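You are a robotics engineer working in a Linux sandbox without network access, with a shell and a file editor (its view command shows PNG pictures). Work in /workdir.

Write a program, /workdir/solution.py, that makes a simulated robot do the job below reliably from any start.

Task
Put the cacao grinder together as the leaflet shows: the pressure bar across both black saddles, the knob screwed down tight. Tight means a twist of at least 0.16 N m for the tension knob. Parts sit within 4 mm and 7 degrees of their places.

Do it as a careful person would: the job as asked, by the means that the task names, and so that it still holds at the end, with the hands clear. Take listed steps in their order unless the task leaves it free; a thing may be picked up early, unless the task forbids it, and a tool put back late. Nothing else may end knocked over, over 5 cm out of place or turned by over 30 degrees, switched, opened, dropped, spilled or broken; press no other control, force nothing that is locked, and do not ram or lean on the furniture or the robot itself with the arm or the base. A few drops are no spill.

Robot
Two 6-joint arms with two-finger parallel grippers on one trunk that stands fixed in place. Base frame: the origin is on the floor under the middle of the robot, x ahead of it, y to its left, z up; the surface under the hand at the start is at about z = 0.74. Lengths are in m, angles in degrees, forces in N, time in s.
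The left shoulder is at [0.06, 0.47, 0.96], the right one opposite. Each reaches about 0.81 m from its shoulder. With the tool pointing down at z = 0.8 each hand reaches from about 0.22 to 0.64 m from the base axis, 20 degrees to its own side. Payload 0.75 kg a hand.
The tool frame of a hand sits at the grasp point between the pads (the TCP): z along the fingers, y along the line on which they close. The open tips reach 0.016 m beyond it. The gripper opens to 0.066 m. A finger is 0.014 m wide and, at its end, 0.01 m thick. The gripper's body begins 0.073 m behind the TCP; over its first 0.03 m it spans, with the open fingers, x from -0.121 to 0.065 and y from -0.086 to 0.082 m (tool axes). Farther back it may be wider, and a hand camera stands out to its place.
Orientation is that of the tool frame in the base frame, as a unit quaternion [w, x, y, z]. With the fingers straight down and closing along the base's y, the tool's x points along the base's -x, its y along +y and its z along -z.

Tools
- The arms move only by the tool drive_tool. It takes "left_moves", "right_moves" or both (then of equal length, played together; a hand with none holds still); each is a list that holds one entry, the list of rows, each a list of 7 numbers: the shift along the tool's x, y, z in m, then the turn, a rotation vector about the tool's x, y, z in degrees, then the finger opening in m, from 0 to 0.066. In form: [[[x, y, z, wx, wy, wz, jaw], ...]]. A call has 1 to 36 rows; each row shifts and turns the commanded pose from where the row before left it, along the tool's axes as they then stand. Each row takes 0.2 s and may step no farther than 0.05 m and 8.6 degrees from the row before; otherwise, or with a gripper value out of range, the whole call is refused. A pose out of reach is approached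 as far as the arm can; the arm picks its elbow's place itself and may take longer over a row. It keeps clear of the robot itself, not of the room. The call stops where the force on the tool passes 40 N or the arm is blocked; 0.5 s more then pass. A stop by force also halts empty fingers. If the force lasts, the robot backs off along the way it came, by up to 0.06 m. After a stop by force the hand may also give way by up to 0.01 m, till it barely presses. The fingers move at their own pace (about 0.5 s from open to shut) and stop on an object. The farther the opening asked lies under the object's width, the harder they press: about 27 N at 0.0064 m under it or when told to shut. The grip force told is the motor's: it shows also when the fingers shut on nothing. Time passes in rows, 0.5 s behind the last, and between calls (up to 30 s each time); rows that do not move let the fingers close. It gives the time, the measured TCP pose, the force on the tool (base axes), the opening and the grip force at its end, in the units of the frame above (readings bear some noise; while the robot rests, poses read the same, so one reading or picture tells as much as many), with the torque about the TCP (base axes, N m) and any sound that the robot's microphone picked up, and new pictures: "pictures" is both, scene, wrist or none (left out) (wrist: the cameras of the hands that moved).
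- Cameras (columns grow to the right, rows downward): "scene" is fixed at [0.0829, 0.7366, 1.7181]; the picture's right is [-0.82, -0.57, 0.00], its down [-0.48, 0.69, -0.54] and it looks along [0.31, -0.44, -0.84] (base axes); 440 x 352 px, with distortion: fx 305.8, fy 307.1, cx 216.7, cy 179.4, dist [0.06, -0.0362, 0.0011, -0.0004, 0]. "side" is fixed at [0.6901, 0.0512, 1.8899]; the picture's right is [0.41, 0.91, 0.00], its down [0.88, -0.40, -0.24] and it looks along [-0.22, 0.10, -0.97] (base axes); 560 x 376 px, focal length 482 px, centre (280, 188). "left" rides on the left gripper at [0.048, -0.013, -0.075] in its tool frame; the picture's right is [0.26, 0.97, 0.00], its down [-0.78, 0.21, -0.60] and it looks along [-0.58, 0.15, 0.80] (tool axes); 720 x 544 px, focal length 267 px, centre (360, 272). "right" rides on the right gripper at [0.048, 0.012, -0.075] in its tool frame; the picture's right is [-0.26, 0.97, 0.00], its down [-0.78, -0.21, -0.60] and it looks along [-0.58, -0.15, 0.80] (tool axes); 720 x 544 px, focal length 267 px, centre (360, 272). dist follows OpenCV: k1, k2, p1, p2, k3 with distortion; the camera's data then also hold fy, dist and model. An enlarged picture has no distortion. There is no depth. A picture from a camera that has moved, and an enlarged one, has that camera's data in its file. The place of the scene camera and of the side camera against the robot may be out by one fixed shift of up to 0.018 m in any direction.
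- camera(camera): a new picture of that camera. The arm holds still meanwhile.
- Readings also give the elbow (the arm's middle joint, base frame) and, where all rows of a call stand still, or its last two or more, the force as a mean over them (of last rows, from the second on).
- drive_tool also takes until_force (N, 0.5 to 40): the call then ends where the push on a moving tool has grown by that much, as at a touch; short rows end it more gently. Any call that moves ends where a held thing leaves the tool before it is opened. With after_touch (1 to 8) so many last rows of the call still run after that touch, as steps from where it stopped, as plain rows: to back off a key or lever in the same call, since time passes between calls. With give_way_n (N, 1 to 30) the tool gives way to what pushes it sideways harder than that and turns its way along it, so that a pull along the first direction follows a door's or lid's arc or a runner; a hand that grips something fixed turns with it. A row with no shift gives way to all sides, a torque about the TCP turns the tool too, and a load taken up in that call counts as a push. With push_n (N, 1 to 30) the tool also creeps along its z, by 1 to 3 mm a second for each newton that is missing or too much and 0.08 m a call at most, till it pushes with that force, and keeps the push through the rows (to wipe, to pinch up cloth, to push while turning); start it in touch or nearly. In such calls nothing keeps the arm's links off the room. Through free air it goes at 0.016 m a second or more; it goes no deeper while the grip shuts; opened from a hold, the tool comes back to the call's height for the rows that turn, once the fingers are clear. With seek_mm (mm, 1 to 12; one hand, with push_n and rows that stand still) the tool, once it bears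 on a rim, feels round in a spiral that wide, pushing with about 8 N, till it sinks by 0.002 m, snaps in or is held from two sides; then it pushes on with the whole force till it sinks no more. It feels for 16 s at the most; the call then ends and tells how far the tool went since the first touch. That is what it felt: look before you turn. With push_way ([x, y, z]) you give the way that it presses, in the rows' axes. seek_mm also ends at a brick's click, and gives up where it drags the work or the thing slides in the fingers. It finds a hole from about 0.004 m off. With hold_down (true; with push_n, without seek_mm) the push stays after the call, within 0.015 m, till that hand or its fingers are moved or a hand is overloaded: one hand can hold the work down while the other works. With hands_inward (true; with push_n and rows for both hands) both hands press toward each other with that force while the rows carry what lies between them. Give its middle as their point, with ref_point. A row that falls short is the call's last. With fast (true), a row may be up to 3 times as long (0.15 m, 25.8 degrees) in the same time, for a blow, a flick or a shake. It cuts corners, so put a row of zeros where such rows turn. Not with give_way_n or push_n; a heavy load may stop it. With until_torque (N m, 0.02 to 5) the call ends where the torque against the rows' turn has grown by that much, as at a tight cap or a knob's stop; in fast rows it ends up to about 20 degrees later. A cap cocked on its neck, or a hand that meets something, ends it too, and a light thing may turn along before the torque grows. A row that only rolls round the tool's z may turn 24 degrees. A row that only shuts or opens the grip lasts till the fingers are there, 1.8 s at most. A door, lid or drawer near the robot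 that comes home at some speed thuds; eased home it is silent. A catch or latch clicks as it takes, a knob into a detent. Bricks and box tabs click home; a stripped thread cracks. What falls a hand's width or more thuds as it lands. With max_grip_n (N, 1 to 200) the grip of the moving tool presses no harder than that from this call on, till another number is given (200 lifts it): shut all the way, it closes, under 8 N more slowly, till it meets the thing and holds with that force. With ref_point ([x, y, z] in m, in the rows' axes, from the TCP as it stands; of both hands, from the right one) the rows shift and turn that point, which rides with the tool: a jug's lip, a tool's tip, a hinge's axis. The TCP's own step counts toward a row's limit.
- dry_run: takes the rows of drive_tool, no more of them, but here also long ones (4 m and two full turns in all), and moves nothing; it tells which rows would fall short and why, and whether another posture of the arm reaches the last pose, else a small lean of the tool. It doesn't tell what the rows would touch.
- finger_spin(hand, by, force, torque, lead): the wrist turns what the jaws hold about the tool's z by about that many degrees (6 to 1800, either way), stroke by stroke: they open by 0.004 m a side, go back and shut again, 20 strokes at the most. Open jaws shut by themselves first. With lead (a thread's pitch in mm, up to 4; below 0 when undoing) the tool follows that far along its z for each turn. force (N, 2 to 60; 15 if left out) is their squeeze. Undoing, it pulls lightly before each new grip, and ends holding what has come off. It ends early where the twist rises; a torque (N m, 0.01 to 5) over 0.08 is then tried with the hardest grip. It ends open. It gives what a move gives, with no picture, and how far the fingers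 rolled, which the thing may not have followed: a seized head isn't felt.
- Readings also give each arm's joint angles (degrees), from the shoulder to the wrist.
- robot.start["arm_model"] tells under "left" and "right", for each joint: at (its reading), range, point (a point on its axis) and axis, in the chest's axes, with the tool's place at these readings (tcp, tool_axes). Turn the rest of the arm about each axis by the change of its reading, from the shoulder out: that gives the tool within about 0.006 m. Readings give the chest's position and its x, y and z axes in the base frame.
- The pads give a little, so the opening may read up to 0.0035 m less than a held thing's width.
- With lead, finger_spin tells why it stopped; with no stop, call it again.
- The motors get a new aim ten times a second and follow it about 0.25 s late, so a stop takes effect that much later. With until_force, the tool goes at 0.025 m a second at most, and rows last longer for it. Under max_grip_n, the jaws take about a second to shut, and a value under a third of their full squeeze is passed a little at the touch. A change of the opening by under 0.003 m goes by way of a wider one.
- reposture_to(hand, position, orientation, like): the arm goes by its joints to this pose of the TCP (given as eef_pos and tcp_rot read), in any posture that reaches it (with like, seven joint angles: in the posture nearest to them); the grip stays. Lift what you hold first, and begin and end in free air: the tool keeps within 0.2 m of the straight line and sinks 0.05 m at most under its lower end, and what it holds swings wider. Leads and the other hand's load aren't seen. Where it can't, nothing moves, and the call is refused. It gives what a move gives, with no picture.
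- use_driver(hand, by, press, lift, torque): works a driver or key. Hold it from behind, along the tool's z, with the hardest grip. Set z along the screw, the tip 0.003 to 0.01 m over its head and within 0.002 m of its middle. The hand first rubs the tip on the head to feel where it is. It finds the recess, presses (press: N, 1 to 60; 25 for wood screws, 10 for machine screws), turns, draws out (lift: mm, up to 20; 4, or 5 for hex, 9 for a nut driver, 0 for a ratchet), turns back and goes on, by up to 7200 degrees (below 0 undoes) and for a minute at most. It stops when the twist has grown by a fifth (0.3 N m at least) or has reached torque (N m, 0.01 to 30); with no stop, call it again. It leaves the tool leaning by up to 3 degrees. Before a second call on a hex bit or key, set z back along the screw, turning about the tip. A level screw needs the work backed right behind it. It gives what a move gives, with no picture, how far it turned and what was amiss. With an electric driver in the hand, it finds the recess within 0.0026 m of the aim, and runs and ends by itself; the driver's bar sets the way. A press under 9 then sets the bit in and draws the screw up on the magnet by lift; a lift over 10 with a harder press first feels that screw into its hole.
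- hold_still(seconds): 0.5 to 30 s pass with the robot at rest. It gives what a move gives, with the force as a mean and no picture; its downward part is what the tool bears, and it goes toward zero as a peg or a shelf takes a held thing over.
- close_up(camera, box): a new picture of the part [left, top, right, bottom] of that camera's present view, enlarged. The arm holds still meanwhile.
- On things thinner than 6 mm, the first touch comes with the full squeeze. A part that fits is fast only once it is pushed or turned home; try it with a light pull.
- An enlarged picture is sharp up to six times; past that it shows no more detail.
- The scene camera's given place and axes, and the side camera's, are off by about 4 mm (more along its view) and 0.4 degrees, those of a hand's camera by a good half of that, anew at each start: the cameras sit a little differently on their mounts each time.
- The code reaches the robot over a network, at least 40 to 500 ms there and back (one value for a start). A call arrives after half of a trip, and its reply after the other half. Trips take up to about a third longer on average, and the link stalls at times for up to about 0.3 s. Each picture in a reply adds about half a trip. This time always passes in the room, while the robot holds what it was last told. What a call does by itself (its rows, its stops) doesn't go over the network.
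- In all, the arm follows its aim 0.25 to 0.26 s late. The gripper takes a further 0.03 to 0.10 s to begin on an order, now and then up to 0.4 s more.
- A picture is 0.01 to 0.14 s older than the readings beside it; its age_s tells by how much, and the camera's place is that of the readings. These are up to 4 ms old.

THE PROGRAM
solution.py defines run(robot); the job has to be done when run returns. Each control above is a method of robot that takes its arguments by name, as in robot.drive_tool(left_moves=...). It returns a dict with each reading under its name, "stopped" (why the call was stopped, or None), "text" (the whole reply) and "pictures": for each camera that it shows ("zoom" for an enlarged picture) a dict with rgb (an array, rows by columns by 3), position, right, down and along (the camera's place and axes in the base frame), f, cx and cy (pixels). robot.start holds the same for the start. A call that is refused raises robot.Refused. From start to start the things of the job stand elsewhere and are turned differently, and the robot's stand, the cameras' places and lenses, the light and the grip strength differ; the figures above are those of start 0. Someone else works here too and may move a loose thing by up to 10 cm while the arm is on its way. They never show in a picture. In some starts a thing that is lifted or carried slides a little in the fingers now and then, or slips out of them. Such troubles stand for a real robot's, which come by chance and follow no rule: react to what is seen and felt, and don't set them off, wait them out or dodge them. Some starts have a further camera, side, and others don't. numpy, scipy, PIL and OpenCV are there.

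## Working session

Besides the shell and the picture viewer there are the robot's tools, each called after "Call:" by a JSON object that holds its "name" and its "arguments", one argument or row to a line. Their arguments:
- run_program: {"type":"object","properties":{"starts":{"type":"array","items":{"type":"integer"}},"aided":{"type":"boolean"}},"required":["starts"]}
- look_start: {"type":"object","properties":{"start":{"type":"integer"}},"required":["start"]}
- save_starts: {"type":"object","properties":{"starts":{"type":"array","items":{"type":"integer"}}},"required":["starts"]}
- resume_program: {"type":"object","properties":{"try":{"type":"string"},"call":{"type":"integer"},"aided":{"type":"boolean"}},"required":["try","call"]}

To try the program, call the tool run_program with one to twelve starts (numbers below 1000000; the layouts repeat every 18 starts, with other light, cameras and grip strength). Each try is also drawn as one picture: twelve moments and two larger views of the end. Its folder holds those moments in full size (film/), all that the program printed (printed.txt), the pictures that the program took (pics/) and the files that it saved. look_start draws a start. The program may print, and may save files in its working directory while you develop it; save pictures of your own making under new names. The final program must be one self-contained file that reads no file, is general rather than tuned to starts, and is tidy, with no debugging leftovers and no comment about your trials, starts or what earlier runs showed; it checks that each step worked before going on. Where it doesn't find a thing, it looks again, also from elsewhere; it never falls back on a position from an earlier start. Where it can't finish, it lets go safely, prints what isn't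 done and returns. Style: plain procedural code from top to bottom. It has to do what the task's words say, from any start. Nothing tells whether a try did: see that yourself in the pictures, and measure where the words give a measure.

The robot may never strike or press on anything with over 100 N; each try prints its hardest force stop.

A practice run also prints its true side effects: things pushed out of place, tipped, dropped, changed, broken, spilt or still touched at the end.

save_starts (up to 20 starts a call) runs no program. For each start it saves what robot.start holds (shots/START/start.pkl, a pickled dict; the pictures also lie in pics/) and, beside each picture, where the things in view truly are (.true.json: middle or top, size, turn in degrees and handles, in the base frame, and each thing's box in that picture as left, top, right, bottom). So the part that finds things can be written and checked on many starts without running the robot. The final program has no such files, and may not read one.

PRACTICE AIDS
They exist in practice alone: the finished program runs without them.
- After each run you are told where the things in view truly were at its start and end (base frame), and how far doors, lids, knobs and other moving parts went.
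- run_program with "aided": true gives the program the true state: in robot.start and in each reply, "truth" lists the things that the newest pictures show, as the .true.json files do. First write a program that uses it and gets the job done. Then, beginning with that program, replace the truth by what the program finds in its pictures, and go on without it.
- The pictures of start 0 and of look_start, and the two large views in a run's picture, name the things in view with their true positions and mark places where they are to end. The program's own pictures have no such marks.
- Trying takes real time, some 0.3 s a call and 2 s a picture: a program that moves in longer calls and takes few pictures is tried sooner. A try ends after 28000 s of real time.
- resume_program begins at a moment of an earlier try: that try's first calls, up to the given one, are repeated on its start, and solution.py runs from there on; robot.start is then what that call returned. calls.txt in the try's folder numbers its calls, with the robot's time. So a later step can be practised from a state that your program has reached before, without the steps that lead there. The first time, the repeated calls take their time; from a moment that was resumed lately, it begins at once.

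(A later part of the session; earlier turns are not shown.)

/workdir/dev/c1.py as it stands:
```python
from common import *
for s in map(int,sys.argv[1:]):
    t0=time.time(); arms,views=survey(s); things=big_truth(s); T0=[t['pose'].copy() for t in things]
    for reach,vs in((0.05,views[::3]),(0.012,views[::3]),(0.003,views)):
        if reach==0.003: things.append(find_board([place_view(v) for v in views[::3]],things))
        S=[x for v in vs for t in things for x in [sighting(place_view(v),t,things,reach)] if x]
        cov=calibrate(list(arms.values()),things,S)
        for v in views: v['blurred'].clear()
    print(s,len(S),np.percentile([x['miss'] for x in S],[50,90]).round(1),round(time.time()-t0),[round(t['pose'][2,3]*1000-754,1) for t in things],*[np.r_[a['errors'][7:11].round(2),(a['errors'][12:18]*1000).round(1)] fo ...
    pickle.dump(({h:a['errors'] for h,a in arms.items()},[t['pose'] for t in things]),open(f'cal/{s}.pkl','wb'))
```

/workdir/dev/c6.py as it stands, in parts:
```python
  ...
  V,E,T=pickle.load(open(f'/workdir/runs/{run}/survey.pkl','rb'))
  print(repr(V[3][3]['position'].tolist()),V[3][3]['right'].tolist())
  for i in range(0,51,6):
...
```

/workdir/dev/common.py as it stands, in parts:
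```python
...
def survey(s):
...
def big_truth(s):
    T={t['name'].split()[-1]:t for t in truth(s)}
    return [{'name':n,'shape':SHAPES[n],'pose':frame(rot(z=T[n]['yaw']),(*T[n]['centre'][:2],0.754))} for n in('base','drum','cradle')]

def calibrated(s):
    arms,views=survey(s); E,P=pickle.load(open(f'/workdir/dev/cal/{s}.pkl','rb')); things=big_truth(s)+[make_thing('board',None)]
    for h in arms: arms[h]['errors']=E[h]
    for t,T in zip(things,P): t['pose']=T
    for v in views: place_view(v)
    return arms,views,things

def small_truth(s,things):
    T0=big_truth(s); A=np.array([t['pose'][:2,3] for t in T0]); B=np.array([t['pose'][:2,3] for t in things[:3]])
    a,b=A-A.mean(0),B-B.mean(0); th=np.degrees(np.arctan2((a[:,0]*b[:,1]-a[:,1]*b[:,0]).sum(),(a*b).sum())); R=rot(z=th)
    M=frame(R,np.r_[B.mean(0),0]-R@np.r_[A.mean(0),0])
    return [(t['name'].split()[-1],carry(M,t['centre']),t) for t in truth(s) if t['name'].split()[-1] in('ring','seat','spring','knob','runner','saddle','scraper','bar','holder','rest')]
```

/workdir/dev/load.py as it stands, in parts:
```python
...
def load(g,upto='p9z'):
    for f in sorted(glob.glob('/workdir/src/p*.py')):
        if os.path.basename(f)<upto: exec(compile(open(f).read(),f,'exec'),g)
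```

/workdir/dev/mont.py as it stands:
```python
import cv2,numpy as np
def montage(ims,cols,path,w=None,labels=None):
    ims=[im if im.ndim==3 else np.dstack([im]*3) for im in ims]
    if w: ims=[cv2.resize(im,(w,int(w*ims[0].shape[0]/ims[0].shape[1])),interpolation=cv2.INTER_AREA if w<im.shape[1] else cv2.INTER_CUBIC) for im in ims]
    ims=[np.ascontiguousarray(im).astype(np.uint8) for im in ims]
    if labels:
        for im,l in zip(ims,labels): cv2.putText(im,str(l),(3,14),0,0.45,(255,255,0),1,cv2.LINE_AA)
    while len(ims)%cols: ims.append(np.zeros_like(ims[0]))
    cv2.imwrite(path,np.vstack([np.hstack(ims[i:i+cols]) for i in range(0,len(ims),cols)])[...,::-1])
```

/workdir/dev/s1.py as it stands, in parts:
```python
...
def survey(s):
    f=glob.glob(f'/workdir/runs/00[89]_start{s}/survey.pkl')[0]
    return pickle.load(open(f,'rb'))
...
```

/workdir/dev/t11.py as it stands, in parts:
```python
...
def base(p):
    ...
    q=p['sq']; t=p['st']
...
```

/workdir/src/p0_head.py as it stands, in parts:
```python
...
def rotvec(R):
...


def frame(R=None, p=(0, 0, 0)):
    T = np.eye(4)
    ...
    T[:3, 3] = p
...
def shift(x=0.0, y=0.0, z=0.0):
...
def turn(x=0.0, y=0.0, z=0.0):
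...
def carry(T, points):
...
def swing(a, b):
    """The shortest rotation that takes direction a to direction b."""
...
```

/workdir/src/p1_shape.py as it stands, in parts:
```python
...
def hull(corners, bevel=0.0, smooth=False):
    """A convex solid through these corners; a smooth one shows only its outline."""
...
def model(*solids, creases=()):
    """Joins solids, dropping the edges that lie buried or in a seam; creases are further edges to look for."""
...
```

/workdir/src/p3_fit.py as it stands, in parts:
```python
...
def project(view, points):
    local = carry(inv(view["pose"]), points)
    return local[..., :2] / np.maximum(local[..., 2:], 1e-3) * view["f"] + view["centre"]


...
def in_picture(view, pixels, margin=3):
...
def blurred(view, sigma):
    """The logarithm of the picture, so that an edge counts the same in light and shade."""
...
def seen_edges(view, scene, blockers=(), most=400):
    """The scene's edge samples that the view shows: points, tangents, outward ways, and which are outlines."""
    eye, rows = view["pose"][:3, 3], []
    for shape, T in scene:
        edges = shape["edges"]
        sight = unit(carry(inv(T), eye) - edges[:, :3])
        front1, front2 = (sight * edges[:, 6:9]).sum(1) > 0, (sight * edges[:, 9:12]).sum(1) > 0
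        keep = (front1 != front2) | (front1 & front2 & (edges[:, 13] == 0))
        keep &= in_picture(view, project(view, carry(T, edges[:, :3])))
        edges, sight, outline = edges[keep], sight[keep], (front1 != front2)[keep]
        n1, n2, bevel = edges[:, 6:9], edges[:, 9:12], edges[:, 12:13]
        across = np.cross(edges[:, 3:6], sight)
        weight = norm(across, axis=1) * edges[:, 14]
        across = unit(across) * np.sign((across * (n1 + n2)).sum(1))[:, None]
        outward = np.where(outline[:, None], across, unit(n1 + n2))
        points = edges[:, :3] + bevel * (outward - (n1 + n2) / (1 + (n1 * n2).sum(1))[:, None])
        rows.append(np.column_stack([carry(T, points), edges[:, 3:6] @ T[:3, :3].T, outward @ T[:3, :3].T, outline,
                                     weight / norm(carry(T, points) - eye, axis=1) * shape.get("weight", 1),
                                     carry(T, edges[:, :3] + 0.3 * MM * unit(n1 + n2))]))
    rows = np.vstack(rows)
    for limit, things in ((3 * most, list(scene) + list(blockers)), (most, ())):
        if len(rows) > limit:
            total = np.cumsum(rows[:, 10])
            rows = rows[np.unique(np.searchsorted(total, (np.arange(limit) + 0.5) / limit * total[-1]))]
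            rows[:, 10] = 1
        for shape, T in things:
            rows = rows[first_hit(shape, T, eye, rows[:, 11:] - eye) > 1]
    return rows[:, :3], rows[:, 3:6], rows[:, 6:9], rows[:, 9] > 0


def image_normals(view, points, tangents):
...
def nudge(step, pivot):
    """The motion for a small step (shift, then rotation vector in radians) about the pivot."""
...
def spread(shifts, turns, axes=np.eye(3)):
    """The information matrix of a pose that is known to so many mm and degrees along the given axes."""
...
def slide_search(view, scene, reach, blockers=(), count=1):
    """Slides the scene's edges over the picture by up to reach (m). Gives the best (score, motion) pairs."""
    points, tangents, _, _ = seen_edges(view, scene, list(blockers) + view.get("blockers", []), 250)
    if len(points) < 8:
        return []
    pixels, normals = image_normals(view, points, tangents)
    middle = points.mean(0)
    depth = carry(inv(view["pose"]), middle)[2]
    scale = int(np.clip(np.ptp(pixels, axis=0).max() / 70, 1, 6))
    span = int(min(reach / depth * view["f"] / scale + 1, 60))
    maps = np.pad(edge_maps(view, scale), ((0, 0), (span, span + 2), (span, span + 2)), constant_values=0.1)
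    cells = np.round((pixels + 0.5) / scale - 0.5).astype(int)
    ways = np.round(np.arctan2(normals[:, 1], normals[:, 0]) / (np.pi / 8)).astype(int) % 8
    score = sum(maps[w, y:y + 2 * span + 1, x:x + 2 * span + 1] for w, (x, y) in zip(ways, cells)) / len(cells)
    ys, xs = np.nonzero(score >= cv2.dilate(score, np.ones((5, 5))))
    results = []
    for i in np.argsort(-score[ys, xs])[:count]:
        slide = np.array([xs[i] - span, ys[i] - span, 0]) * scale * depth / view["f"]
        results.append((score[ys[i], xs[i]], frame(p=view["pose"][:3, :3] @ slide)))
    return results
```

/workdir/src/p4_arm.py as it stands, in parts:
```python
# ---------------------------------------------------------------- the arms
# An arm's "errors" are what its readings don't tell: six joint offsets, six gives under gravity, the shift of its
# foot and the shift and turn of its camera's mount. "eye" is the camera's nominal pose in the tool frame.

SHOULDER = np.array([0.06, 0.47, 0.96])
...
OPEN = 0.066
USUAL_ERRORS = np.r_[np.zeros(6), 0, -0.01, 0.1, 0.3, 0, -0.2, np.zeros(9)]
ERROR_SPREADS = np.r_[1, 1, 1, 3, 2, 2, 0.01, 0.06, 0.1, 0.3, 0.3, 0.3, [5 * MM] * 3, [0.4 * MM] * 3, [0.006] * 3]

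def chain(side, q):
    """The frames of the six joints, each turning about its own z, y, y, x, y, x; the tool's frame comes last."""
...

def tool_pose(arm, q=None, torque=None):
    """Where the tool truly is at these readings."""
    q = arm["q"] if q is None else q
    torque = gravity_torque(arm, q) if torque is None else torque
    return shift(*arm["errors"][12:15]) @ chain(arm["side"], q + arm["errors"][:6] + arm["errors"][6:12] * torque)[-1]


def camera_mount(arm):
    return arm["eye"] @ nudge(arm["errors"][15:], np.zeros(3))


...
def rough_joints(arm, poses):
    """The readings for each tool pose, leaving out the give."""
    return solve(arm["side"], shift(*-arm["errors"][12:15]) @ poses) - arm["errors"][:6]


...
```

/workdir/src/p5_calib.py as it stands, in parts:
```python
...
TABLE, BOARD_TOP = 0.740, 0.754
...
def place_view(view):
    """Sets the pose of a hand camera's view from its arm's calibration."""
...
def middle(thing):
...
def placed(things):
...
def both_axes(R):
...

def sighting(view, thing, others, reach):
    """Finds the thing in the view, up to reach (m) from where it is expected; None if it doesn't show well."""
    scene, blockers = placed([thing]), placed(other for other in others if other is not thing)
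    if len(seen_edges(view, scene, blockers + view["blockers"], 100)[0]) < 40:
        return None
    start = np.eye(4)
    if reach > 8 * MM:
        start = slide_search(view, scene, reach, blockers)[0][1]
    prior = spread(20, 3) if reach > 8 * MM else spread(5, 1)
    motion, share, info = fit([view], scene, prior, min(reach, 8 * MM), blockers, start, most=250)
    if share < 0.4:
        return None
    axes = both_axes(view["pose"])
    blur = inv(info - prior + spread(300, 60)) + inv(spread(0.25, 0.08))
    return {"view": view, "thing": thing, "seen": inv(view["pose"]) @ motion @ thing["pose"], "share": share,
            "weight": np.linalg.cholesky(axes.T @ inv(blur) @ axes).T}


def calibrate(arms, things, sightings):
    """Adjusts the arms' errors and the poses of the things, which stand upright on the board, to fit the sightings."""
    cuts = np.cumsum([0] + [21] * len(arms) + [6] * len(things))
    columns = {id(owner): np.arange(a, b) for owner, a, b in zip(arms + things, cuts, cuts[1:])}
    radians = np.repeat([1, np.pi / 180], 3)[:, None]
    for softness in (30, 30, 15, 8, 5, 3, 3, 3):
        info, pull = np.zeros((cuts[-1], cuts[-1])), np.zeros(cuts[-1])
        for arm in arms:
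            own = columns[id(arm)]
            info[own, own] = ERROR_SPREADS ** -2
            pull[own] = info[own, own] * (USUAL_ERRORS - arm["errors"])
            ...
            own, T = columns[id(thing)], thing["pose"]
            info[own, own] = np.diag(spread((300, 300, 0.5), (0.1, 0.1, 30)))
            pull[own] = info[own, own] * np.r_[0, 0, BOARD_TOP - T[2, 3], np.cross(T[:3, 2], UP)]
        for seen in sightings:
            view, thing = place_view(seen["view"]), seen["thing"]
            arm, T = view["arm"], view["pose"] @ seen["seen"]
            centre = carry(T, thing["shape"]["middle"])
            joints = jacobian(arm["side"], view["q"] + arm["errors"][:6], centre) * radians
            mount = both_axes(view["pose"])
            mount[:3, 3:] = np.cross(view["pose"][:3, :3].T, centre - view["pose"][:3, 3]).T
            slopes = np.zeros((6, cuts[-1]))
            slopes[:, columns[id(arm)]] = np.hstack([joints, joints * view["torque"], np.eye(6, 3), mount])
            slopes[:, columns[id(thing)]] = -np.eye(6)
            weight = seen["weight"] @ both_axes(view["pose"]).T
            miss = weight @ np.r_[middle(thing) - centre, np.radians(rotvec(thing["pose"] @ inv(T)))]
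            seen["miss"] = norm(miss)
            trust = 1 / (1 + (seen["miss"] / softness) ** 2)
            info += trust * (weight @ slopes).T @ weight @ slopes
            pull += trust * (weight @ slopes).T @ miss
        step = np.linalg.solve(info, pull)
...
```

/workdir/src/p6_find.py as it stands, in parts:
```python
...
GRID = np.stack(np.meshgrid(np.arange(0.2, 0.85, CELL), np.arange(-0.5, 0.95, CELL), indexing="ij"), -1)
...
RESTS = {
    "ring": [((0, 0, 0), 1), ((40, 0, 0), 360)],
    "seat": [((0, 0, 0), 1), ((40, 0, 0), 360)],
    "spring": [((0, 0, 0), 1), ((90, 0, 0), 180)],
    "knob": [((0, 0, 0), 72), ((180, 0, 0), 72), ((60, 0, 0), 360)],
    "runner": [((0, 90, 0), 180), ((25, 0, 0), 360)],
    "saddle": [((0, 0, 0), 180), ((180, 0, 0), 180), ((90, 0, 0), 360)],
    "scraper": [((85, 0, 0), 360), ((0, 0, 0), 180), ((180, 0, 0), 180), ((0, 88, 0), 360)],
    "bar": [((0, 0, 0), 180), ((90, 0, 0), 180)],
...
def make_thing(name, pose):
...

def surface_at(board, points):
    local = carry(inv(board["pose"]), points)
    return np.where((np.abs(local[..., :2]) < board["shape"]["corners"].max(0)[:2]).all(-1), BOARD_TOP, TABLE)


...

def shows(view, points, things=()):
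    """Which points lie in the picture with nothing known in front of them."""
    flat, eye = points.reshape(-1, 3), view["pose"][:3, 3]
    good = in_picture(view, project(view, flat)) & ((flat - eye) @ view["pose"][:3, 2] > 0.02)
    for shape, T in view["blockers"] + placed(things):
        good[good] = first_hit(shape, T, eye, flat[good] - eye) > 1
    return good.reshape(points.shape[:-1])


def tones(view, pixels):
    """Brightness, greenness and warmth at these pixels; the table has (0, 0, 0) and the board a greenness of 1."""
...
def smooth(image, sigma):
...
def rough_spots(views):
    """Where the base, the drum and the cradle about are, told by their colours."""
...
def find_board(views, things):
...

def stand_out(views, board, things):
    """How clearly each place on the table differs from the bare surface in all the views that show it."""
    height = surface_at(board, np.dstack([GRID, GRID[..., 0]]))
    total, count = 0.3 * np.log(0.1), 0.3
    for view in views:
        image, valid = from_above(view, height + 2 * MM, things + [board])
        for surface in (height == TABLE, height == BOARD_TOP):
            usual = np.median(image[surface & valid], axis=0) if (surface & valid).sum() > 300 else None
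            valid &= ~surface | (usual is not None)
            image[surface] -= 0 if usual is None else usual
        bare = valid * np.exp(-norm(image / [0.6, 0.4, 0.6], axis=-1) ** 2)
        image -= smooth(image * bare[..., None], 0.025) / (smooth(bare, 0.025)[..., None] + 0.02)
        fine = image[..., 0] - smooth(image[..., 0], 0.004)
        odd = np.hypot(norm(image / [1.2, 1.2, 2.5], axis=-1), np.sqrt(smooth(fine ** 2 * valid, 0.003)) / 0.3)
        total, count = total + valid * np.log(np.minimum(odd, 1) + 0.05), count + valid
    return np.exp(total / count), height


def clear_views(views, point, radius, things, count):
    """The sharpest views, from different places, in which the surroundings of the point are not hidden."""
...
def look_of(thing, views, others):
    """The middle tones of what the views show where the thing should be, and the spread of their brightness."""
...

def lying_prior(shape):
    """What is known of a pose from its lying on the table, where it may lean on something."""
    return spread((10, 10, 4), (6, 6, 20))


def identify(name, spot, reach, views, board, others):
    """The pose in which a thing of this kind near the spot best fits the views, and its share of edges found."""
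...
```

```bash
cd /workdir; python3 - <<'EOF'
s=open('src/p4_arm.py').read()
s=s.replace("six gives under gravity, the shift of its\n# foot and the shift and turn of its camera's mount.","six gives under gravity, and the shift and\n# turn of its foot and of its camera's mount.")
s=s.replace("np.zeros(9)]","np.zeros(12)]").replace("[5 * MM] * 3, [0.4 * MM] * 3, [0.006] * 3]","[5 * MM] * 3, 0.007, 0.007, 0.001,\n                      [0.4 * MM] * 3, [0.006] * 3]")
s=s.replace('''    return shift(*arm["errors"][12:15]) @ chain''','''    return foot(arm) @ chain''')
s=s.replace('''def tool_pose(''','''def foot(arm):
    return nudge(arm["errors"][12:18], SHOULDER * [1, arm["side"], 1])


def tool_pose(''')
s=s.replace('nudge(arm["errors"][15:]','nudge(arm["errors"][18:]').replace('shift(*-arm["errors"][12:15]) @ poses','inv(foot(arm)) @ poses')
open('src/p4_arm.py','w').write(s)
s=open('src/p5_calib.py').read()
s=s.replace("[21] * len","[24] * len")
s=s.replace('''            mount = both_axes(view["pose"])
            mount[:3, 3:] = np.cross(view["pose"][:3, :3].T, centre - view["pose"][:3, 3]).T
''','''            stand, mount = leverage(frame(p=SHOULDER * [1, arm["side"], 1]), centre), leverage(view["pose"], centre)
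''').replace("np.eye(6, 3), mount]","stand, mount]")
s=s.replace('''def sighting(''','''def leverage(T, point):
    """How a small step of the frame T, along its own axes, shifts and turns a point that rides with it."""
    slopes = both_axes(T)
    slopes[:3, 3:] = np.cross(T[:3, :3].T, point - T[:3, 3]).T
    return slopes


def sighting(''')
open('src/p5_calib.py','w').write(s)
s=open('dev/c1.py').read()
s=s.replace("(a['errors'][12:18]*1000).round(1)","np.degrees(a['errors'][15:17]).round(2)")
open('dev/c1.py','w').write(s)
EOF
cd dev; python3 c1.py 0 1 2 3 4 5 6 7 8 > /tmp/a0.txt & python3 c1.py 9 10 11 12 13 14 15 16 17 > /tmp/b0.txt; wait; cat /tmp/a0.txt /tmp/b0.txt | sed 's/np.float..//g; s/  */ /g'
```

```text
0 109 [1.6 3.4] 8 [(0.8), (-0.3), (-0.2), (-0.3)] [-0.01 0.02 0.31 0.03 0.05 0.03] [ 0.05 0.12 0.29 0.1 -0.36 0.01]
1 100 [3.2 6.6] 9 [(0.8), (-0.6), (0.3), (-0.5)] [0.02 0.04 0.72 0.63 0.26 0.36] [0.01 0.07 0.05 0.01 0.15 0.96]
2 119 [1.8 3.4] 8 [(0.9), (-0.6), (-0.3), (-0.0)] [ 0.01 0.07 0.12 -0.06 0.21 0.13] [ 0.04 0.08 0.15 -0.02 -0.11 0.05]
3 126 [1.6 3.2] 8 [(0.9), (-0.4), (-0.3), (-0.2)] [0.02 0.08 0.13 0.09 0.06 0.07] [-0.03 0.12 -0.05 0.02 -0.39 0.06]
4 125 [1.8 3.7] 8 [(1.0), (-0.3), (-0.5), (-0.2)] [-0.01 0.13 0.21 0.06 -0.3 0.45] [-0.03 0.07 -0.06 -0.07 -0.26 -0.06]
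5 122 [2.2 4.3] 8 [(1.0), (-0.4), (-0.3), (-0.2)] [-0.01 0.08 0.09 0.11 0.18 -0.02] [-0.11 0.16 -0.11 0.54 -0.18 0.26]
6 119 [1.7 3.4] 7 [(0.7), (-0.2), (-0.4), (-0.2)] [-0.02 0.08 0.25 -0.01 -0.16 -0. ] [ 0.01 0.09 -0.03 0.14 -0.03 0.21]
7 119 [1.6 3.2] 7 [(0.7), (-0.4), (-0.4), (0.1)] [ 0.01 0. 0.38 -0.06 0.25 -0.35] [ 0.04 0.1 0.3 -0.06 -0.23 0.44]
8 119 [1.7 3. ] 8 [(0.9), (-0.6), (-0.1), (-0.2)] [-0. 0.01 0.35 0.26 -0.04 0.31] [ 0.05 0.11 -0.06 0.16 0.03 0.09]
9 128 [1.8 3.7] 9 [(1.0), (-0.5), (-0.4), (-0.3)] [ 0.02 0.04 0.34 -0.17 -0.2 -0.43] [-0.06 0.11 0.08 -0.08 0.14 0.51]
10 87 [2.1 3.9] 8 [(0.7), (-0.4), (-0.2), (-0.1)] [ 0.01 0.03 0.25 -0.2 0.05 -0.25] [-0.06 0.11 -0.21 0.43 -0.27 -0.31]
11 126 [1.5 3.5] 8 [(0.7), (-0.4), (-0.1), (-0.3)] [ 0.03 0.05 0.12 -0.1 0.16 -0.05] [-0.03 0.06 0.34 0.14 -0.1 0.33]
12 123 [1.4 3. ] 8 [(0.7), (-0.3), (-0.2), (-0.2)] [-0. 0.08 0.08 -0.13 0.06 0.16] [ 0.04 0.07 0.21 -0.1 0.16 0.17]
13 126 [1.3 3.2] 8 [(0.5), (-0.4), (-0.0), (-0.2)] [-0.02 0.13 0.16 0.06 0.21 -0.15] [-0.02 0.07 -0.04 0. -0.07 -0.12]
14 117 [2. 4.2] 8 [(1.0), (-0.7), (-0.6), (0.1)] [-0.02 0.13 0.11 0.07 0.34 0.37] [ 0.03 0.06 0.01 -0.34 -0.33 -0.52]
15 124 [1.8 4. ] 8 [(1.1), (-0.5), (-0.5), (-0.1)] [-0.01 0.04 -0.06 -0.05 -0.01 0.95] [-0.07 0.11 -0.07 0.28 0.18 0.02]
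16 122 [1.6 3.3] 8 [(0.9), (-0.4), (-0.4), (-0.1)] [ 0.03 0.07 0.29 -0.03 -0.08 0.09] [ 0.01 0.12 -0.02 0.1 0.23 0.24]
17 125 [2. 4.] 8 [(1.0), (-0.8), (-0.2), (-0.2)] [-0.01 0.1 0.16 0.08 0.12 0.13] [-0.11 0.08 -0.15 0.17 -0.07 0.41]
```

```bash
cd /workdir/dev; cat > c7.py <<'EOF'
from common import *
s=int(sys.argv[1]); arms,views,things=calibrated(s)
for i in range(17):
    L=[]
    for t in things:
        for v in views[3*i+1:3*i+3]:
            x=sighting(v,t,things,0.006)
            if x:
                T=v['pose']@x['seen']; d=carry(T,t['shape']['middle'])-middle(t)
                if t['name']!='board': L.append(f"{t['name'][0]}{(d*1000).round(1)}{x['share']:.2f}")
    print(i,*L)
print([t['pose'][:3,3] for t in things])
EOF
python3 c7.py 1 | sed 's/  */ /g'; cat ../runs/008_start1/printed.txt | head -5; ls ../runs/008_start1
```

```text
0 b[3.8 0.8 0.8]0.64 d[-0.8 -0.1 3.2]0.52
1 d[-0.7 -0.3 1.2]0.75
2 b[-0.3 1.2 -0.2]0.93 b[-0.1 1.3 -0.8]0.94 d[-0.6 -0.3 3.2]0.63 c[-0.7 -0.3 -0.5]0.44
3 b[-0.2 0. 6.4]0.89
4 b[1.8 1.5 4. ]0.95 c[ 2. -0.6 -0.4]0.74 c[ 0.3 -0.4 0.9]0.72
5 b[-0.4 -0.3 0.3]0.78 b[-0. -0.1 -0.5]0.77 c[-0.3 -0.6 -0.8]0.76
6 b[-1.3 0.6 1.2]0.82 c[ 0.4 0.6 -1.5]0.79 c[-0. 1.1 -0.8]0.77
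7 c[-2.8 -0.1 -1.5]0.78
8 b[-0.5 -0.2 1.8]0.80 b[-0.1 0.9 1.6]0.78 c[ 0.4 0.3 -0.3]0.74
9
10 b[-1.2 0.8 0.2]0.88
11 b[-1.1 2.8 -2.3]0.72 d[-2.2 0.9 -0.7]0.72 c[-3.6 0.7 -2.6]0.75 c[-3.7 0.2 0.1]0.53
12 b[-0. 3.3 -4.1]0.50 c[ 0.8 0.3 -1.4]0.49 c[-0.8 0.9 0.3]0.49
13 b[-4.7 -2.2 -0.6]0.90 d[-2.6 -0.6 -3.4]0.46 c[ 1.2 -1.1 -1.4]0.43
14
15 b[-2. 0.9 -1. ]0.71 c[-2.5 -1.1 -2.9]0.76
16 b[ 0.4 0.3 -0.7]0.68 d[ 1.6 -0.6 0.2]0.78 c[-0.1 -0.5 -0.8]0.77 c[-0.7 -1.5 0.9]0.78
[array([0.528, 0.165, 0.755]), array([0.554, 0.471, 0.753]), array([ 0.556, -0.051, 0.754]), array([0.488, 0.169, 0.753])]
calls.txt
film
film.png
log.pkl
pics
printed.txt
repost.txt
solution.py
survey.pkl
```

```bash
cd /workdir/dev; cat > c8.py <<'EOF'
from common import *
from scipy.optimize import least_squares
s=int(sys.argv[1]); arms,views,things=calibrated(s)
V,E,T=pickle.load(open(glob.glob(f'/workdir/runs/00[89]_start{s}/survey.pkl')[0],'rb'))
print([(k,v) for k,v in V[0][3].items() if k not in('rgb','position','right','down','along')],[(k,v) for k,v in V[31][3].items() if k not in('rgb','position','right','down','along')])
for a in arms.values(): print(a['errors'][:12].round(2),np.degrees(a['errors'][21:]).round(2),(a['eye'][:3,3]*1000).round(1))
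for i,v in enumerate(views): v['way']=np.sign(np.round((v['q']-views[max(i-i%3-3,0)]['q'])/2)); v['i']=i
S=[x for i,v in enumerate(views) if i%3 for t in things[:3] for x in [sighting(v,t,things,0.007)] if x]
for h,side in(('left',1),):
  a=arms[h]; SS=[x for x in S if x['view']['arm'] is a]
  for mode in('plain','links','back','scale','wob','wide'):
    def res(p):
        e=a['errors']+p[:24]*ERROR_SPREADS; x=p[42:]; A={**a,'errors':e}
        P=[nudge(np.r_[p[24+6*i:27+6*i]*MM,np.radians(p[27+6*i:30+6*i])],things[i]['pose'][:3,3])@things[i]['pose'] for i in range(3)]
        r=[(e-USUAL_ERRORS)/ERROR_SPREADS/(5 if mode=='wide' else 1),(p[24:42].reshape(3,6)/[20,20,1,.2,.2,5]).ravel(),x/3]
        for y in SS:
            v=y['view']; q=v['q']+(x[:6]*v['way']*0.3 if mode=='back' else x[:6]*v['q']*0.01 if mode=='scale' else x[:6]*np.sin(np.radians(v['q']))+x[6:]*np.cos(np.radians(v['q'])) if mode=='wob' else 0)
            T=tool_pose(A,q,v['torque'])
            if mode=='links':
                F=chain(side,q); T=shift(*(F[1][:3,:3]@x[:3]+F[2][:3,:3]@x[3:6]+F[0][:3,:3]@x[6:9])*MM)@T
            C=T@camera_mount(A); T=C@y['seen']; Wp=P[[t is y['thing'] for t in things].index(True)]; c=y['thing']['shape']['middle']
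            m=y['weight']@both_axes(C).T@np.r_[carry(Wp,c)-carry(T,c),cv2.Rodrigues((Wp@inv(T))[:3,:3].copy())[0].ravel()]
            r.append(m/(1+(norm(m)/3)**2)**.25)
        return np.concatenate(r)
    o=least_squares(res,np.zeros(54),max_nfev=12); print(mode,len(SS),round(2*o.cost),o.x[42:].round(1))
EOF
python3 c8.py 1 | sed 's/  */ /g' > /tmp/a.txt & python3 c8.py 5 | sed 's/  */ /g' > /tmp/b.txt; wait; cat /tmp/a.txt /tmp/b.txt
```

```text
[('f', 266.9), ('cx', 360.0), ('cy', 272.0), ('age_s', 0.109)] [('f', 533.8), ('cx', 680.0), ('cy', 544.0), ('age_s', 0.118)]
[-0.57 -0.12 -0.51 2.66 -3.09 3.88 0. 0.02 0.04 0.72 0.63 -0.29] [-0.21 0.18 0.16] [ 47.4 -10.3 -75.7]
[-1.41 -0.21 -0.98 2.53 0.46 -0.58 0. 0.01 0.07 0.05 0.01 -0.2 ] [ 0.18 -0.23 0.02] [ 45.6 12.2 -73.5]
plain 21 119 [0. 0. 0. 0. 0. 0. 0. 0. 0. 0. 0. 0.]
links 21 113 [ 0.3 -0.4 1.8 0.5 -0.4 2.8 0.7 -0.4 -0.9 0. 0. 0. ]
back 21 98 [-0.1 0.2 0.1 -0.1 0.1 0.2 0. 0. 0. 0. 0. 0. ]
scale 21 116 [-0.2 0.1 0.2 0.6 0.1 0. 0. 0. 0. 0. 0. 0. ]
wob 21 104 [ 0. -0.6 -0.3 0.4 -0.3 0.3 0. -0.7 -0. -0.9 -0.1 0.1]
wide 21 105 [0. 0. 0. 0. 0. 0. 0. 0. 0. 0. 0. 0.]
[('f', 266.9), ('cx', 360.0), ('cy', 272.0), ('age_s', 0.028)] [('f', 533.8), ('cx', 680.0), ('cy', 544.0), ('age_s', 0.05)]
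[-0.66 0.19 -0.08 1.43 -3.84 -1.96 0. -0.01 0.08 0.09 0.11 -0.22] [-0.05 -0.07 0.2 ] [ 51.8 -12.6 -76.8]
[-1.34 0.38 -1.18 4.6 -2.65 1.62 0. -0.11 0.16 -0.11 0.54 -0.16] [-0.08 0.07 -0.25] [ 45.4 13.1 -70. ]
plain 24 133 [0. 0. 0. 0. 0. 0. 0. 0. 0. 0. 0. 0.]
links 24 117 [ 2.7 -0.6 2.2 -2.1 -0.6 -0. -0.3 -0.6 0.7 0. 0. 0. ]
back 24 126 [-0. 0.1 0.1 0.1 0.1 0.2 0. 0. 0. 0. 0. 0. ]
scale 24 125 [0.1 0.3 0.5 0.1 0.1 0. 0. 0. 0. 0. 0. 0. ]
wob 24 111 [-0.2 0.6 -0.4 0. -1.1 -0.3 -0.2 0.6 -0.8 1.4 -0.5 0. ]
wide 24 121 [0. 0. 0. 0. 0. 0. 0. 0. 0. 0. 0. 0.]
```

```bash
cd /workdir; python3 - <<'EOF'
s=open('src/p5_calib.py').read()
a=s.index('    start = np.eye(4)\n    if reach > 8'); b=s.index('    if share < 0.4')
s=s[:a]+'''    prior, starts = spread(2 * reach / MM, 0.6 + 0.08 * reach / MM), [np.eye(4)]
    if reach > 8 * MM:
        turns = [nudge(np.r_[0, 0, 0, 0, 0, angle], middle(thing)) for angle in np.array([-1.5, 0, 1.5]) * reach]
        starts = [slide @ T for T in turns
                  for _, slide in slide_search(view, [(thing["shape"], T @ thing["pose"])], reach, blockers)]
    motion, share, info = max((fit([view], scene, prior, min(reach, 12 * MM), blockers, start, most=250)
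                               for start in starts), key=lambda result: result[1], default=(None, 0, None))
'''+s[b:]
s=s.replace("if share < 0.4:","if share < 0.45:")
open('src/p5_calib.py','w').write(s)
s=open('src/p6_find.py').read()
s=s.replace('''def stand_out(''','''def map_big_things(arms, wide, sharp):
    """Finds the base, the drum, the cradle and the board, and calibrates the arms on them."""
    things = []
    for name, spot in rough_spots(wide).items():
        poses = [frame(rot(z=yaw), (*spot, BOARD_TOP)) for yaw in np.arange(0, RESTS[name][0][1], 10)]
        views = clear_views(wide, np.r_[spot, BOARD_TOP + 0.05], 0.07, [], 4)
        things.append(make_thing(name, max(poses, key=lambda T: sum(
            score for view in views for score, _ in slide_search(view, [(SHAPES[name], T)], 0.07)))))
    for reach, views in ((0.07, wide), (0.03, wide), (0.008, wide), (0.006, sharp), (0.003, sharp)):
        if len(things) == 3 and views is sharp:
            things.append(find_board(wide, things))
        sightings = []
        for view in views:
            sightings += filter(None, (sighting(view, thing, things, reach) for thing in things))
            view["blurred"].clear()
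        calibrate(arms, things, sightings)
        for view in wide + sharp:
            place_view(view)
    for thing in things:
        thing["pose"] = upright(thing["pose"], BOARD_TOP)
    return things, sightings


def stand_out(''')
s=s.replace('''def shows(''','''def upright(T, height):
    return frame(swing(T[:3, 2], UP) @ T[:3, :3], (*T[:2, 3], height))


def shows(''')
s=s.replace('''"saddle": [((0, 0, 0), 180), ((180, 0, 0), 180), ((90, 0, 0), 360)],''','''"saddle": [((0, 0, 0), 180), ((180, 0, 0), 180), ((90, 0, 0), 360), ((0, 18, 0), 360)],''')
s=s.replace('''((0, 88, 0), 360)],''','''((0, 88, 0), 360), ((97, 0, 0), 360)],''')
s+='''

# Lowest and highest brightness, greenness and warmth of each kind of loose thing, and how many there are.
LOOKS = {
    "holder": ((-0.5, -0.4, 2), (0.6, 0.9, 4.4), 1), "rest": ((-0.5, -0.4, 2), (0.6, 0.9, 4.4), 1),
    "scraper": ((-1.2, -3, 3.5), (0.5, -0.9, 10), 2), "seat": ((-1.2, 1.1, 3.5), (0.6, 3.5, 11), 2),
    "bar": ((-0.1, -0.6, -1.4), (1.5, 0.5, 0.9), 1), "ring": ((0.1, -0.5, -1.2), (1.5, 0.6, 1), 1),
    "knob": ((-2, -0.5, -1.2), (-0.25, 0.4, 0.5), 1), "saddle": ((-2, -0.5, -1.2), (-0.2, 0.4, 0.5), 2),
    "runner": ((-1, -0.4, -0.7), (0.15, 0.35, 0.7), 2), "spring": ((-0.9, -0.3, -0.7), (0.3, 0.6, 0.7), 1),
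}


def find_leaflet(odd, board):
    """The leaflet as an obstacle: the biggest patch behind the board, leaning away from the robot."""
    far = board["pose"][0, 3] + board["shape"]["corners"][:, 1].max()
    patch = np.uint8((odd > 0.15) & (GRID[..., 0] > far + 0.02))
    patch = cv2.morphologyEx(cv2.morphologyEx(patch, cv2.MORPH_CLOSE, np.ones((3, 3))), cv2.MORPH_OPEN, np.ones((13, 13)))
    count, labels, stats, _ = cv2.connectedComponentsWithStats(patch)
    if count < 2:
        return []
    outline = cv2.convexHull(np.float32(GRID[labels == 1 + stats[1:, 4].argmax()]))[:, 0]
    corners = [(x + lean, y, TABLE + height) for x, y in outline for lean, height in ((0, 0), (0.075, 0.27))]
    return [{"name": "leaflet", "shape": model(hull(np.array(corners) / MM)), "pose": np.eye(4)}]


def promising_spots(odd, height, board, things):
    """The middles of the patches that stand out, clearest first, apart from what is known."""
    odd = smooth(cv2.morphologyEx(np.float32(odd), cv2.MORPH_OPEN, np.ones((3, 3))), 0.006)
    front = board["pose"][0, 3] - board["shape"]["corners"][:, 1].max()
    peaks = (odd >= cv2.dilate(odd, np.ones((7, 7)))) & (odd > 0.16) & (GRID[..., 0] > front - 0.015)
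    spots = np.column_stack([GRID[peaks], height[peaks]])[np.argsort(-odd[peaks])]
    return [spot for spot in spots if not covered(spot, things)]


def covered(spot, things, margin=4 * MM):
    return any(cv2.pointPolygonTest(cv2.convexHull(np.float32(carry(T, shape["corners"])[:, :2])),
                                    spot[:2].tolist(), True) > -margin for shape, T in placed(things))


def what_lies_at(spot, names, views, board, things):
    """The thing of one of these kinds that explains the spot best, or None."""
    seen = [tones(view, project(view, spot + 3 * MM * np.array([[(x, y, 1) for x in range(-3, 4) for y in range(-3, 4)]])))[0]
            for view in clear_views(views, spot + UP * 0.005, 0.01, things, 3)]
    best, most = None, 0
    for name in names if seen else ():
        low, high, _ = LOOKS[name]
        if ((np.vstack(seen) > np.array(low) - 0.15) & (np.vstack(seen) < np.array(high) + 0.15)).all(1).mean() < 0.08:
            continue
        share, T = identify(name, spot, 0.006 + SHAPES[name]["reach"], views, board, things)
        if share > 0.38:
            thing = {**make_thing(name, T), "share": share}
            look = look_of(thing, clear_views(views, middle(thing), 0.6 * thing["shape"]["reach"], things, 3), things)
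            worth = (share - 0.3 + 0.15 * (name == "runner")) * thing["shape"]["reach"] ** 0.5
            speckled = look[3] > 0.11 or name != "runner"
            if (low < look[:3]).all() and (look[:3] < high).all() and speckled and worth > most \\
                    and covered(spot, [thing], 0.012) and not covered(middle(thing), things, -2 * MM):
                best, most = thing, worth
    return best


def missing(things):
    return [name for name, (_, _, count) in LOOKS.items() if sum(thing["name"] == name for thing in things) < count]
'''
open('src/p6_find.py','w').write(s)
EOF
cd dev; cat > f7.py <<'EOF'
from common import *
for s in map(int,sys.argv[1:]):
    t0=time.time(); arms,views=survey(s); wide=views[::3]; sharp=[v for i,v in enumerate(views) if i%3]
    things,S=map_big_things(list(arms.values()),wide,sharp); things=[things[k] for k in(1,2,0,3)]; t1=time.time()
    pickle.dump(({h:a['errors'] for h,a in arms.items()},[t['pose'] for t in things]),open(f'cal/{s}.pkl','wb'))
    print(s,len(S),np.percentile([x['miss'] for x in S],[50,90]).round(1),round(t1-t0),[(round(norm(t['pose'][:2,3]-u['pose'][:2,3])*1000),round((rotvec(t['pose']@inv(u['pose']))[2]+45)%90-45,1)) for t,u in zip(things,big_truth(s))][::2],[sum(x['thing'] is t for x in S) for t in things])
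EOF
python3 f7.py 0 1 2 3 4 5 6 7 8 > /tmp/a.txt & python3 f7.py 9 10 11 12 13 14 15 16 17 > /tmp/b.txt; wait; cat /tmp/a.txt /tmp/b.txt | sed 's/np.float..//g; s/  */ /g'
```

```text
0 63 [0.9 2.7] 12 [(9, (0.2)), (8, (-0.4))] [16, 5, 13, 29]
1 69 [1.4 3.2] 13 [(9, (-1.1)), (7, (-0.8))] [16, 6, 18, 29]
2 70 [1.4 3.1] 13 [(8, (-0.1)), (6, (-0.1))] [16, 9, 17, 28]
3 72 [1.1 3. ] 14 [(11, (-0.8)), (10, (-0.8))] [16, 10, 18, 28]
4 70 [1.4 2.7] 13 [(5, (-0.3)), (5, (-0.1))] [17, 6, 18, 29]
5 69 [1.6 4.1] 13 [(14, (-0.1)), (13, (0.4))] [17, 8, 18, 26]
6 69 [1.2 2.5] 13 [(6, (0.1)), (6, (0.2))] [17, 6, 17, 29]
7 68 [1.1 3. ] 13 [(6, (-0.3)), (3, (0.3))] [17, 6, 17, 28]
8 69 [1.3 3.5] 13 [(3, (0.5)), (4, (0.4))] [17, 7, 16, 29]
9 74 [1.3 2.8] 14 [(2, (-0.4)), (3, (-0.1))] [16, 11, 18, 29]
10 70 [1.3 2.7] 12 [(7, (0.4)), (6, (0.6))] [20, 10, 12, 28]
11 70 [1.3 3.2] 12 [(7, (0.4)), (6, (0.5))] [20, 9, 14, 27]
12 66 [1.3 2.7] 13 [(8, (-0.2)), (7, (0.4))] [15, 8, 14, 29]
13 70 [1. 2.5] 13 [(2, (-0.3)), (2, (-0.1))] [15, 8, 20, 27]
14 63 [1.4 4.2] 12 [(8, (-0.8)), (6, (-0.5))] [17, 6, 17, 23]
15 69 [1.2 3.2] 13 [(2, (-0.3)), (3, (0.1))] [17, 6, 17, 29]
16 71 [1.4 3. ] 13 [(6, (-0.5)), (5, (-0.1))] [16, 8, 17, 30]
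17 70 [1.2 3.8] 13 [(4, (-0.2)), (4, (0.3))] [17, 9, 17, 27]
```

```bash
cd /workdir; cat >> src/p6_find.py <<'EOF'


def find_parts(wide, views, things):
    """Adds the missing things that the views show to the list, which ends the search when none is missing."""
    board = named(things, "board")[0]
    for _ in range(2):
        others = [thing for thing in things if thing is not board]
        odd, height = stand_out(wide, board, others)
        if not named(things, "leaflet"):
            things += find_leaflet(odd, board)
        for spot in promising_spots(odd, height, board, [thing for thing in things if thing is not board])[:40]:
            others = [thing for thing in things if thing is not board]
            if missing(things) and not covered(spot, others):
                things += filter(None, [what_lies_at(spot, missing(things), views, board, others)])
                forget_pictures(views)
        if not missing(things):
            break


def face_front(base, views, things):
    """Turns the base's frame so that the side with the red button is its front."""
    patch = MM * np.array([(x, -101, z) for x in range(30, 62, 3) for z in range(20, 60, 3)])
    redness = []
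    for T in (base["pose"] @ turn(z=yaw) for yaw in (0, 90, 180, 270)):
        points = carry(T, patch)
        seen = [tones(view, project(view, points)[None])[0, shows(view, points, things)] for view in views]
        redness.append((sum(((found[:, 2] > 2.5) & (found[:, 1] < -0.6)).sum() for found in seen), T))
    print([r[0] for r in redness],end=' ')
    base["pose"] = max(redness, key=lambda pair: pair[0])[1]
EOF
python3 - <<'EOF'
s=open('/workdir/src/p6_find.py').read()
s=s.replace('''def surface_at(''','''def named(things, *names):
    return [thing for thing in things if thing["name"] in names]


def forget_pictures(views, keep=6):
    """Frees the working copies of the pictures when they pile up."""
    if sum(bool(view["blurred"]) for view in views) > keep:
        for view in views:
            view["blurred"].clear()


def surface_at(''')
open('/workdir/src/p6_find.py','w').write(s)
EOF
cd dev; cat > f8.py <<'EOF'
from common import *
for s in map(int,sys.argv[1:]):
    arms,views,things=calibrated(s); t0=time.time(); wide=views[::3]; TR=small_truth(s,things)
    face_front(things[0],wide,things); dy=rotvec(things[0]['pose']@inv(big_truth(s)[0]['pose']))[2]
    find_parts(wide,views,things); L=[]
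    for n,c,t in TR:
        d=min([norm(middle(x)-c) for x in named(things,n)],default=9)*1000
        if d>6: L.append(f'{n}@{(c*1000).round()[:2]} {d:.0f}')
    for x in things[4:]:
        if x['name'] not in('leaflet','holder','rest') and min([norm(middle(x)-c) for n,c,t in TR if n==x['name']],default=9)>0.012: L.append(f"FALSE {x['name']}@{(middle(x)*1000).round()} {x['share']:.2f}")
    print(s,round(dy),round(time.time()-t0),missing(things),'' if named(things,'leaflet') else 'noleaf',*L)
    pickle.dump([(x['name'],x['pose'],x['shape'] if x['name']=='leaflet' else None) for x in things],open(f'cal/things{s}.pkl','wb'))
EOF
python3 f8.py 0 1 2 3 4 5 6 7 8 > /tmp/a.txt & python3 f8.py 9 10 11 12 13 14 15 16 17 > /tmp/b.txt; wait; cat /tmp/a.txt /tmp/b.txt | sed 's/np.float..//g; s/np.int..//g; s/  */ /g'
```

```text
[(0), (87), (0), (0)] 0 0 15 [] 
[(0), (0), (131), (0)] 1 -1 16 [] 
[(0), (0), (0), (166)] 2 0 18 ['rest'] holder@[ 567. -146.] 10
[(0), (0), (172), (0)] 3 -1 18 [] spring@[481. 508.] 402 runner@[404. 545.] 6 FALSE spring@[225. 197. 742.] 0.46
[(0), (0), (0), (176)] 4 0 45 ['runner'] runner@[402. 628.] 87
[(0), (0), (0), (156)] 5 0 17 [] 
[(0), (0), (0), (160)] [(0), (0), (0), (113)] 9 0 26 [] spring@[419. 461.] 100 FALSE spring@[327. 422. 764.] 0.49
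[(0), (0), (0), (164)] 10 0 17 [] rest@[362. 412.] 11
[(0), (0), (0), (141)] 11 0 15 [] 
[(0), (0), (0), (199)] 12 0 16 [] spring@[331. 715.] 70 FALSE spring@[400. 702. 762.] 0.51
[(0), (0), (0), (203)] 13 0 16 [] 
[(0), (0), (0), (163)] 14 -1 18 [] 
[(0), (0), (0), (104)] 15 0 15 [] 
[(0), (0), (0), (145)] 16 0 17 [] 
[(0), (0), (0), (130)] 17 0 41 ['runner'] spring@[338. 361.] 216 holder@[ 561. -199.] 15 runner@[390. 561.] 9000 runner@[360. 420.] 9000 FALSE spring@[381. 572. 749.] 0.46Traceback (most recent call last):
  File "/workdir/dev/f8.py", line 5, in <module>
    find_parts(wide,views,things); L=[]
    ~~~~~~~~~~^^^^^^^^^^^^^^^^^^^
  File "/workdir/src/p6_find.py", line 305, in find_parts
    things += filter(None, [what_lies_at(spot, missing(things), views, board, others)])
                            ~~~~~~~~~~~~^^^^^^^^^^^^^^^^^^^^^^^^^^^^^^^^^^^^^^^^^^^^^
  File "/workdir/src/p6_find.py", line 278, in what_lies_at
    share, T = identify(name, spot, 0.006 + SHAPES[name]["reach"], views, board, things)
               ~~~~~~~~^^^^^^^^^^^^^^^^^^^^^^^^^^^^^^^^^^^^^^^^^^^^^^^^^^^^^^^^^^^^^^^^^
  File "/workdir/src/p6_find.py", line 223, in identify
    guesses = [(score + sum(found[0] for view in views[1:] for found in slide_search(view, [(shape, T)], 4 * MM, blockers)), T)
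                        ~~~^^^^^^^^^^^^^^^^^^^^^^^^^^^^^^^^^^^^^^^^^^^^^^^^^^^^^^^^^^^^^^^^^^^^^^^^^^^^^^^^^^^^^^^^^^^^^^^^
  File "/workdir/src/p6_find.py", line 223, in <genexpr>
    guesses = [(score + sum(found[0] for view in views[1:] for found in slide_search(view, [(shape, T)], 4 * MM, blockers)), T)
                                                                        ~~~~~~~~~~~~^^^^^^^^^^^^^^^^^^^^^^^^^^^^^^^^^^^^^^
  File "/workdir/src/p3_fit.py", line 185, in slide_search
    score = sum(maps[w, y:y + 2 * span + 1, x:x + 2 * span + 1] for w, (x, y) in zip(ways, cells)) / len(cells)
            ~~~^^^^^^^^^^^^^^^^^^^^^^^^^^^^^^^^^^^^^^^^^^^^^^^^^^^^^^^^^^^^^^^^^^^^^^^^^^^^^^^^^^^
ValueError: operands could not be broadcast together with shapes (19,19) (19,0) 
```

```bash
cd /workdir; python3 - <<'EOF'
s=open('src/p3_fit.py').read()
s=s.replace('''    points, tangents, _, _ = seen_edges(view, scene, list(blockers) + view.get("blockers", []), 250)
    if len(points) < 8:
        return []
    pixels, normals = image_normals(view, points, tangents)
''','''    points, tangents, _, _ = seen_edges(view, scene, list(blockers) + view.get("blockers", []), 250)
    if len(points) < 8:
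        return []
    pixels, normals = image_normals(view, points, tangents)
''')
s=s.replace('''        keep &= in_picture(view, project(view, carry(T, edges[:, :3])))
''','''        keep &= in_picture(view, project(view, carry(T, edges[:, :3])), 5)
''')
s=s.replace('''    return local[..., :2] / np.maximum(local[..., 2:], 1e-3) * view["f"] + view["centre"]''','''    return local[..., :2] / np.maximum(local[..., 2:], 1e-3) * view["f"] + view["centre"]''')
s=s.replace('''    cells = np.round((pixels + 0.5) / scale - 0.5).astype(int)
''','''    cells = np.clip(np.round((pixels + 0.5) / scale - 0.5), 0, np.array(maps.shape[:0:-1]) - 2 * span - 1).astype(int)
''')
open('src/p3_fit.py','w').write(s)
s=open('src/p6_find.py').read()
s=s.replace('''def lying_prior(''','''def stone_painted(view, point):
    """The view with speckled stone near the point painted in one colour, which gives it a clean outline."""
    scale = view["f"] * MM / norm(view["pose"][:3, 3] - point)
    disc = [cv2.getStructuringElement(cv2.MORPH_ELLIPSE, (2 * round(r) + 1,) * 2) for r in (1, 1 + 1.5 * scale, 1 + 5 * scale)]
    grey = blurred(view, 0.8).mean(2)
    rough = np.uint8(cv2.morphologyEx(grey, cv2.MORPH_GRADIENT, disc[0]) > 0.16 / max(scale / 3, 1))
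    stone = cv2.morphologyEx(cv2.morphologyEx(rough, cv2.MORPH_CLOSE, disc[1]), cv2.MORPH_OPEN, disc[2])
    return {**view, "rgb": np.where(cv2.erode(stone, disc[0])[..., None], np.uint8([200, 30, 200]), view["rgb"]), "blurred": {}}


def lying_prior(''')
open('src/p6_find.py','w').write(s)
EOF
cd dev; cat > f9.py <<'EOF'
from common import *
ims=[]
for s in(4,17,5,1):
    arms,views,things=calibrated(s)
    for n,c,t in small_truth(s,things):
        if n=='runner':
            for v in (clear_views(views,c,0.02,things[:3],3)*3)[:3]:
                u=project(v,c); r=int(v['f']*0.05/norm(v['pose'][:3,3]-c))
                for w in(v,stone_painted(v,c)): ims.append(cv2.resize(cv2.getRectSubPix(w['rgb'],(2*r,2*r),tuple(u)),(150,150),interpolation=cv2.INTER_AREA))
montage(ims,12,'/tmp/m.png')
EOF
python3 f9.py
```

```text
(no output)
```

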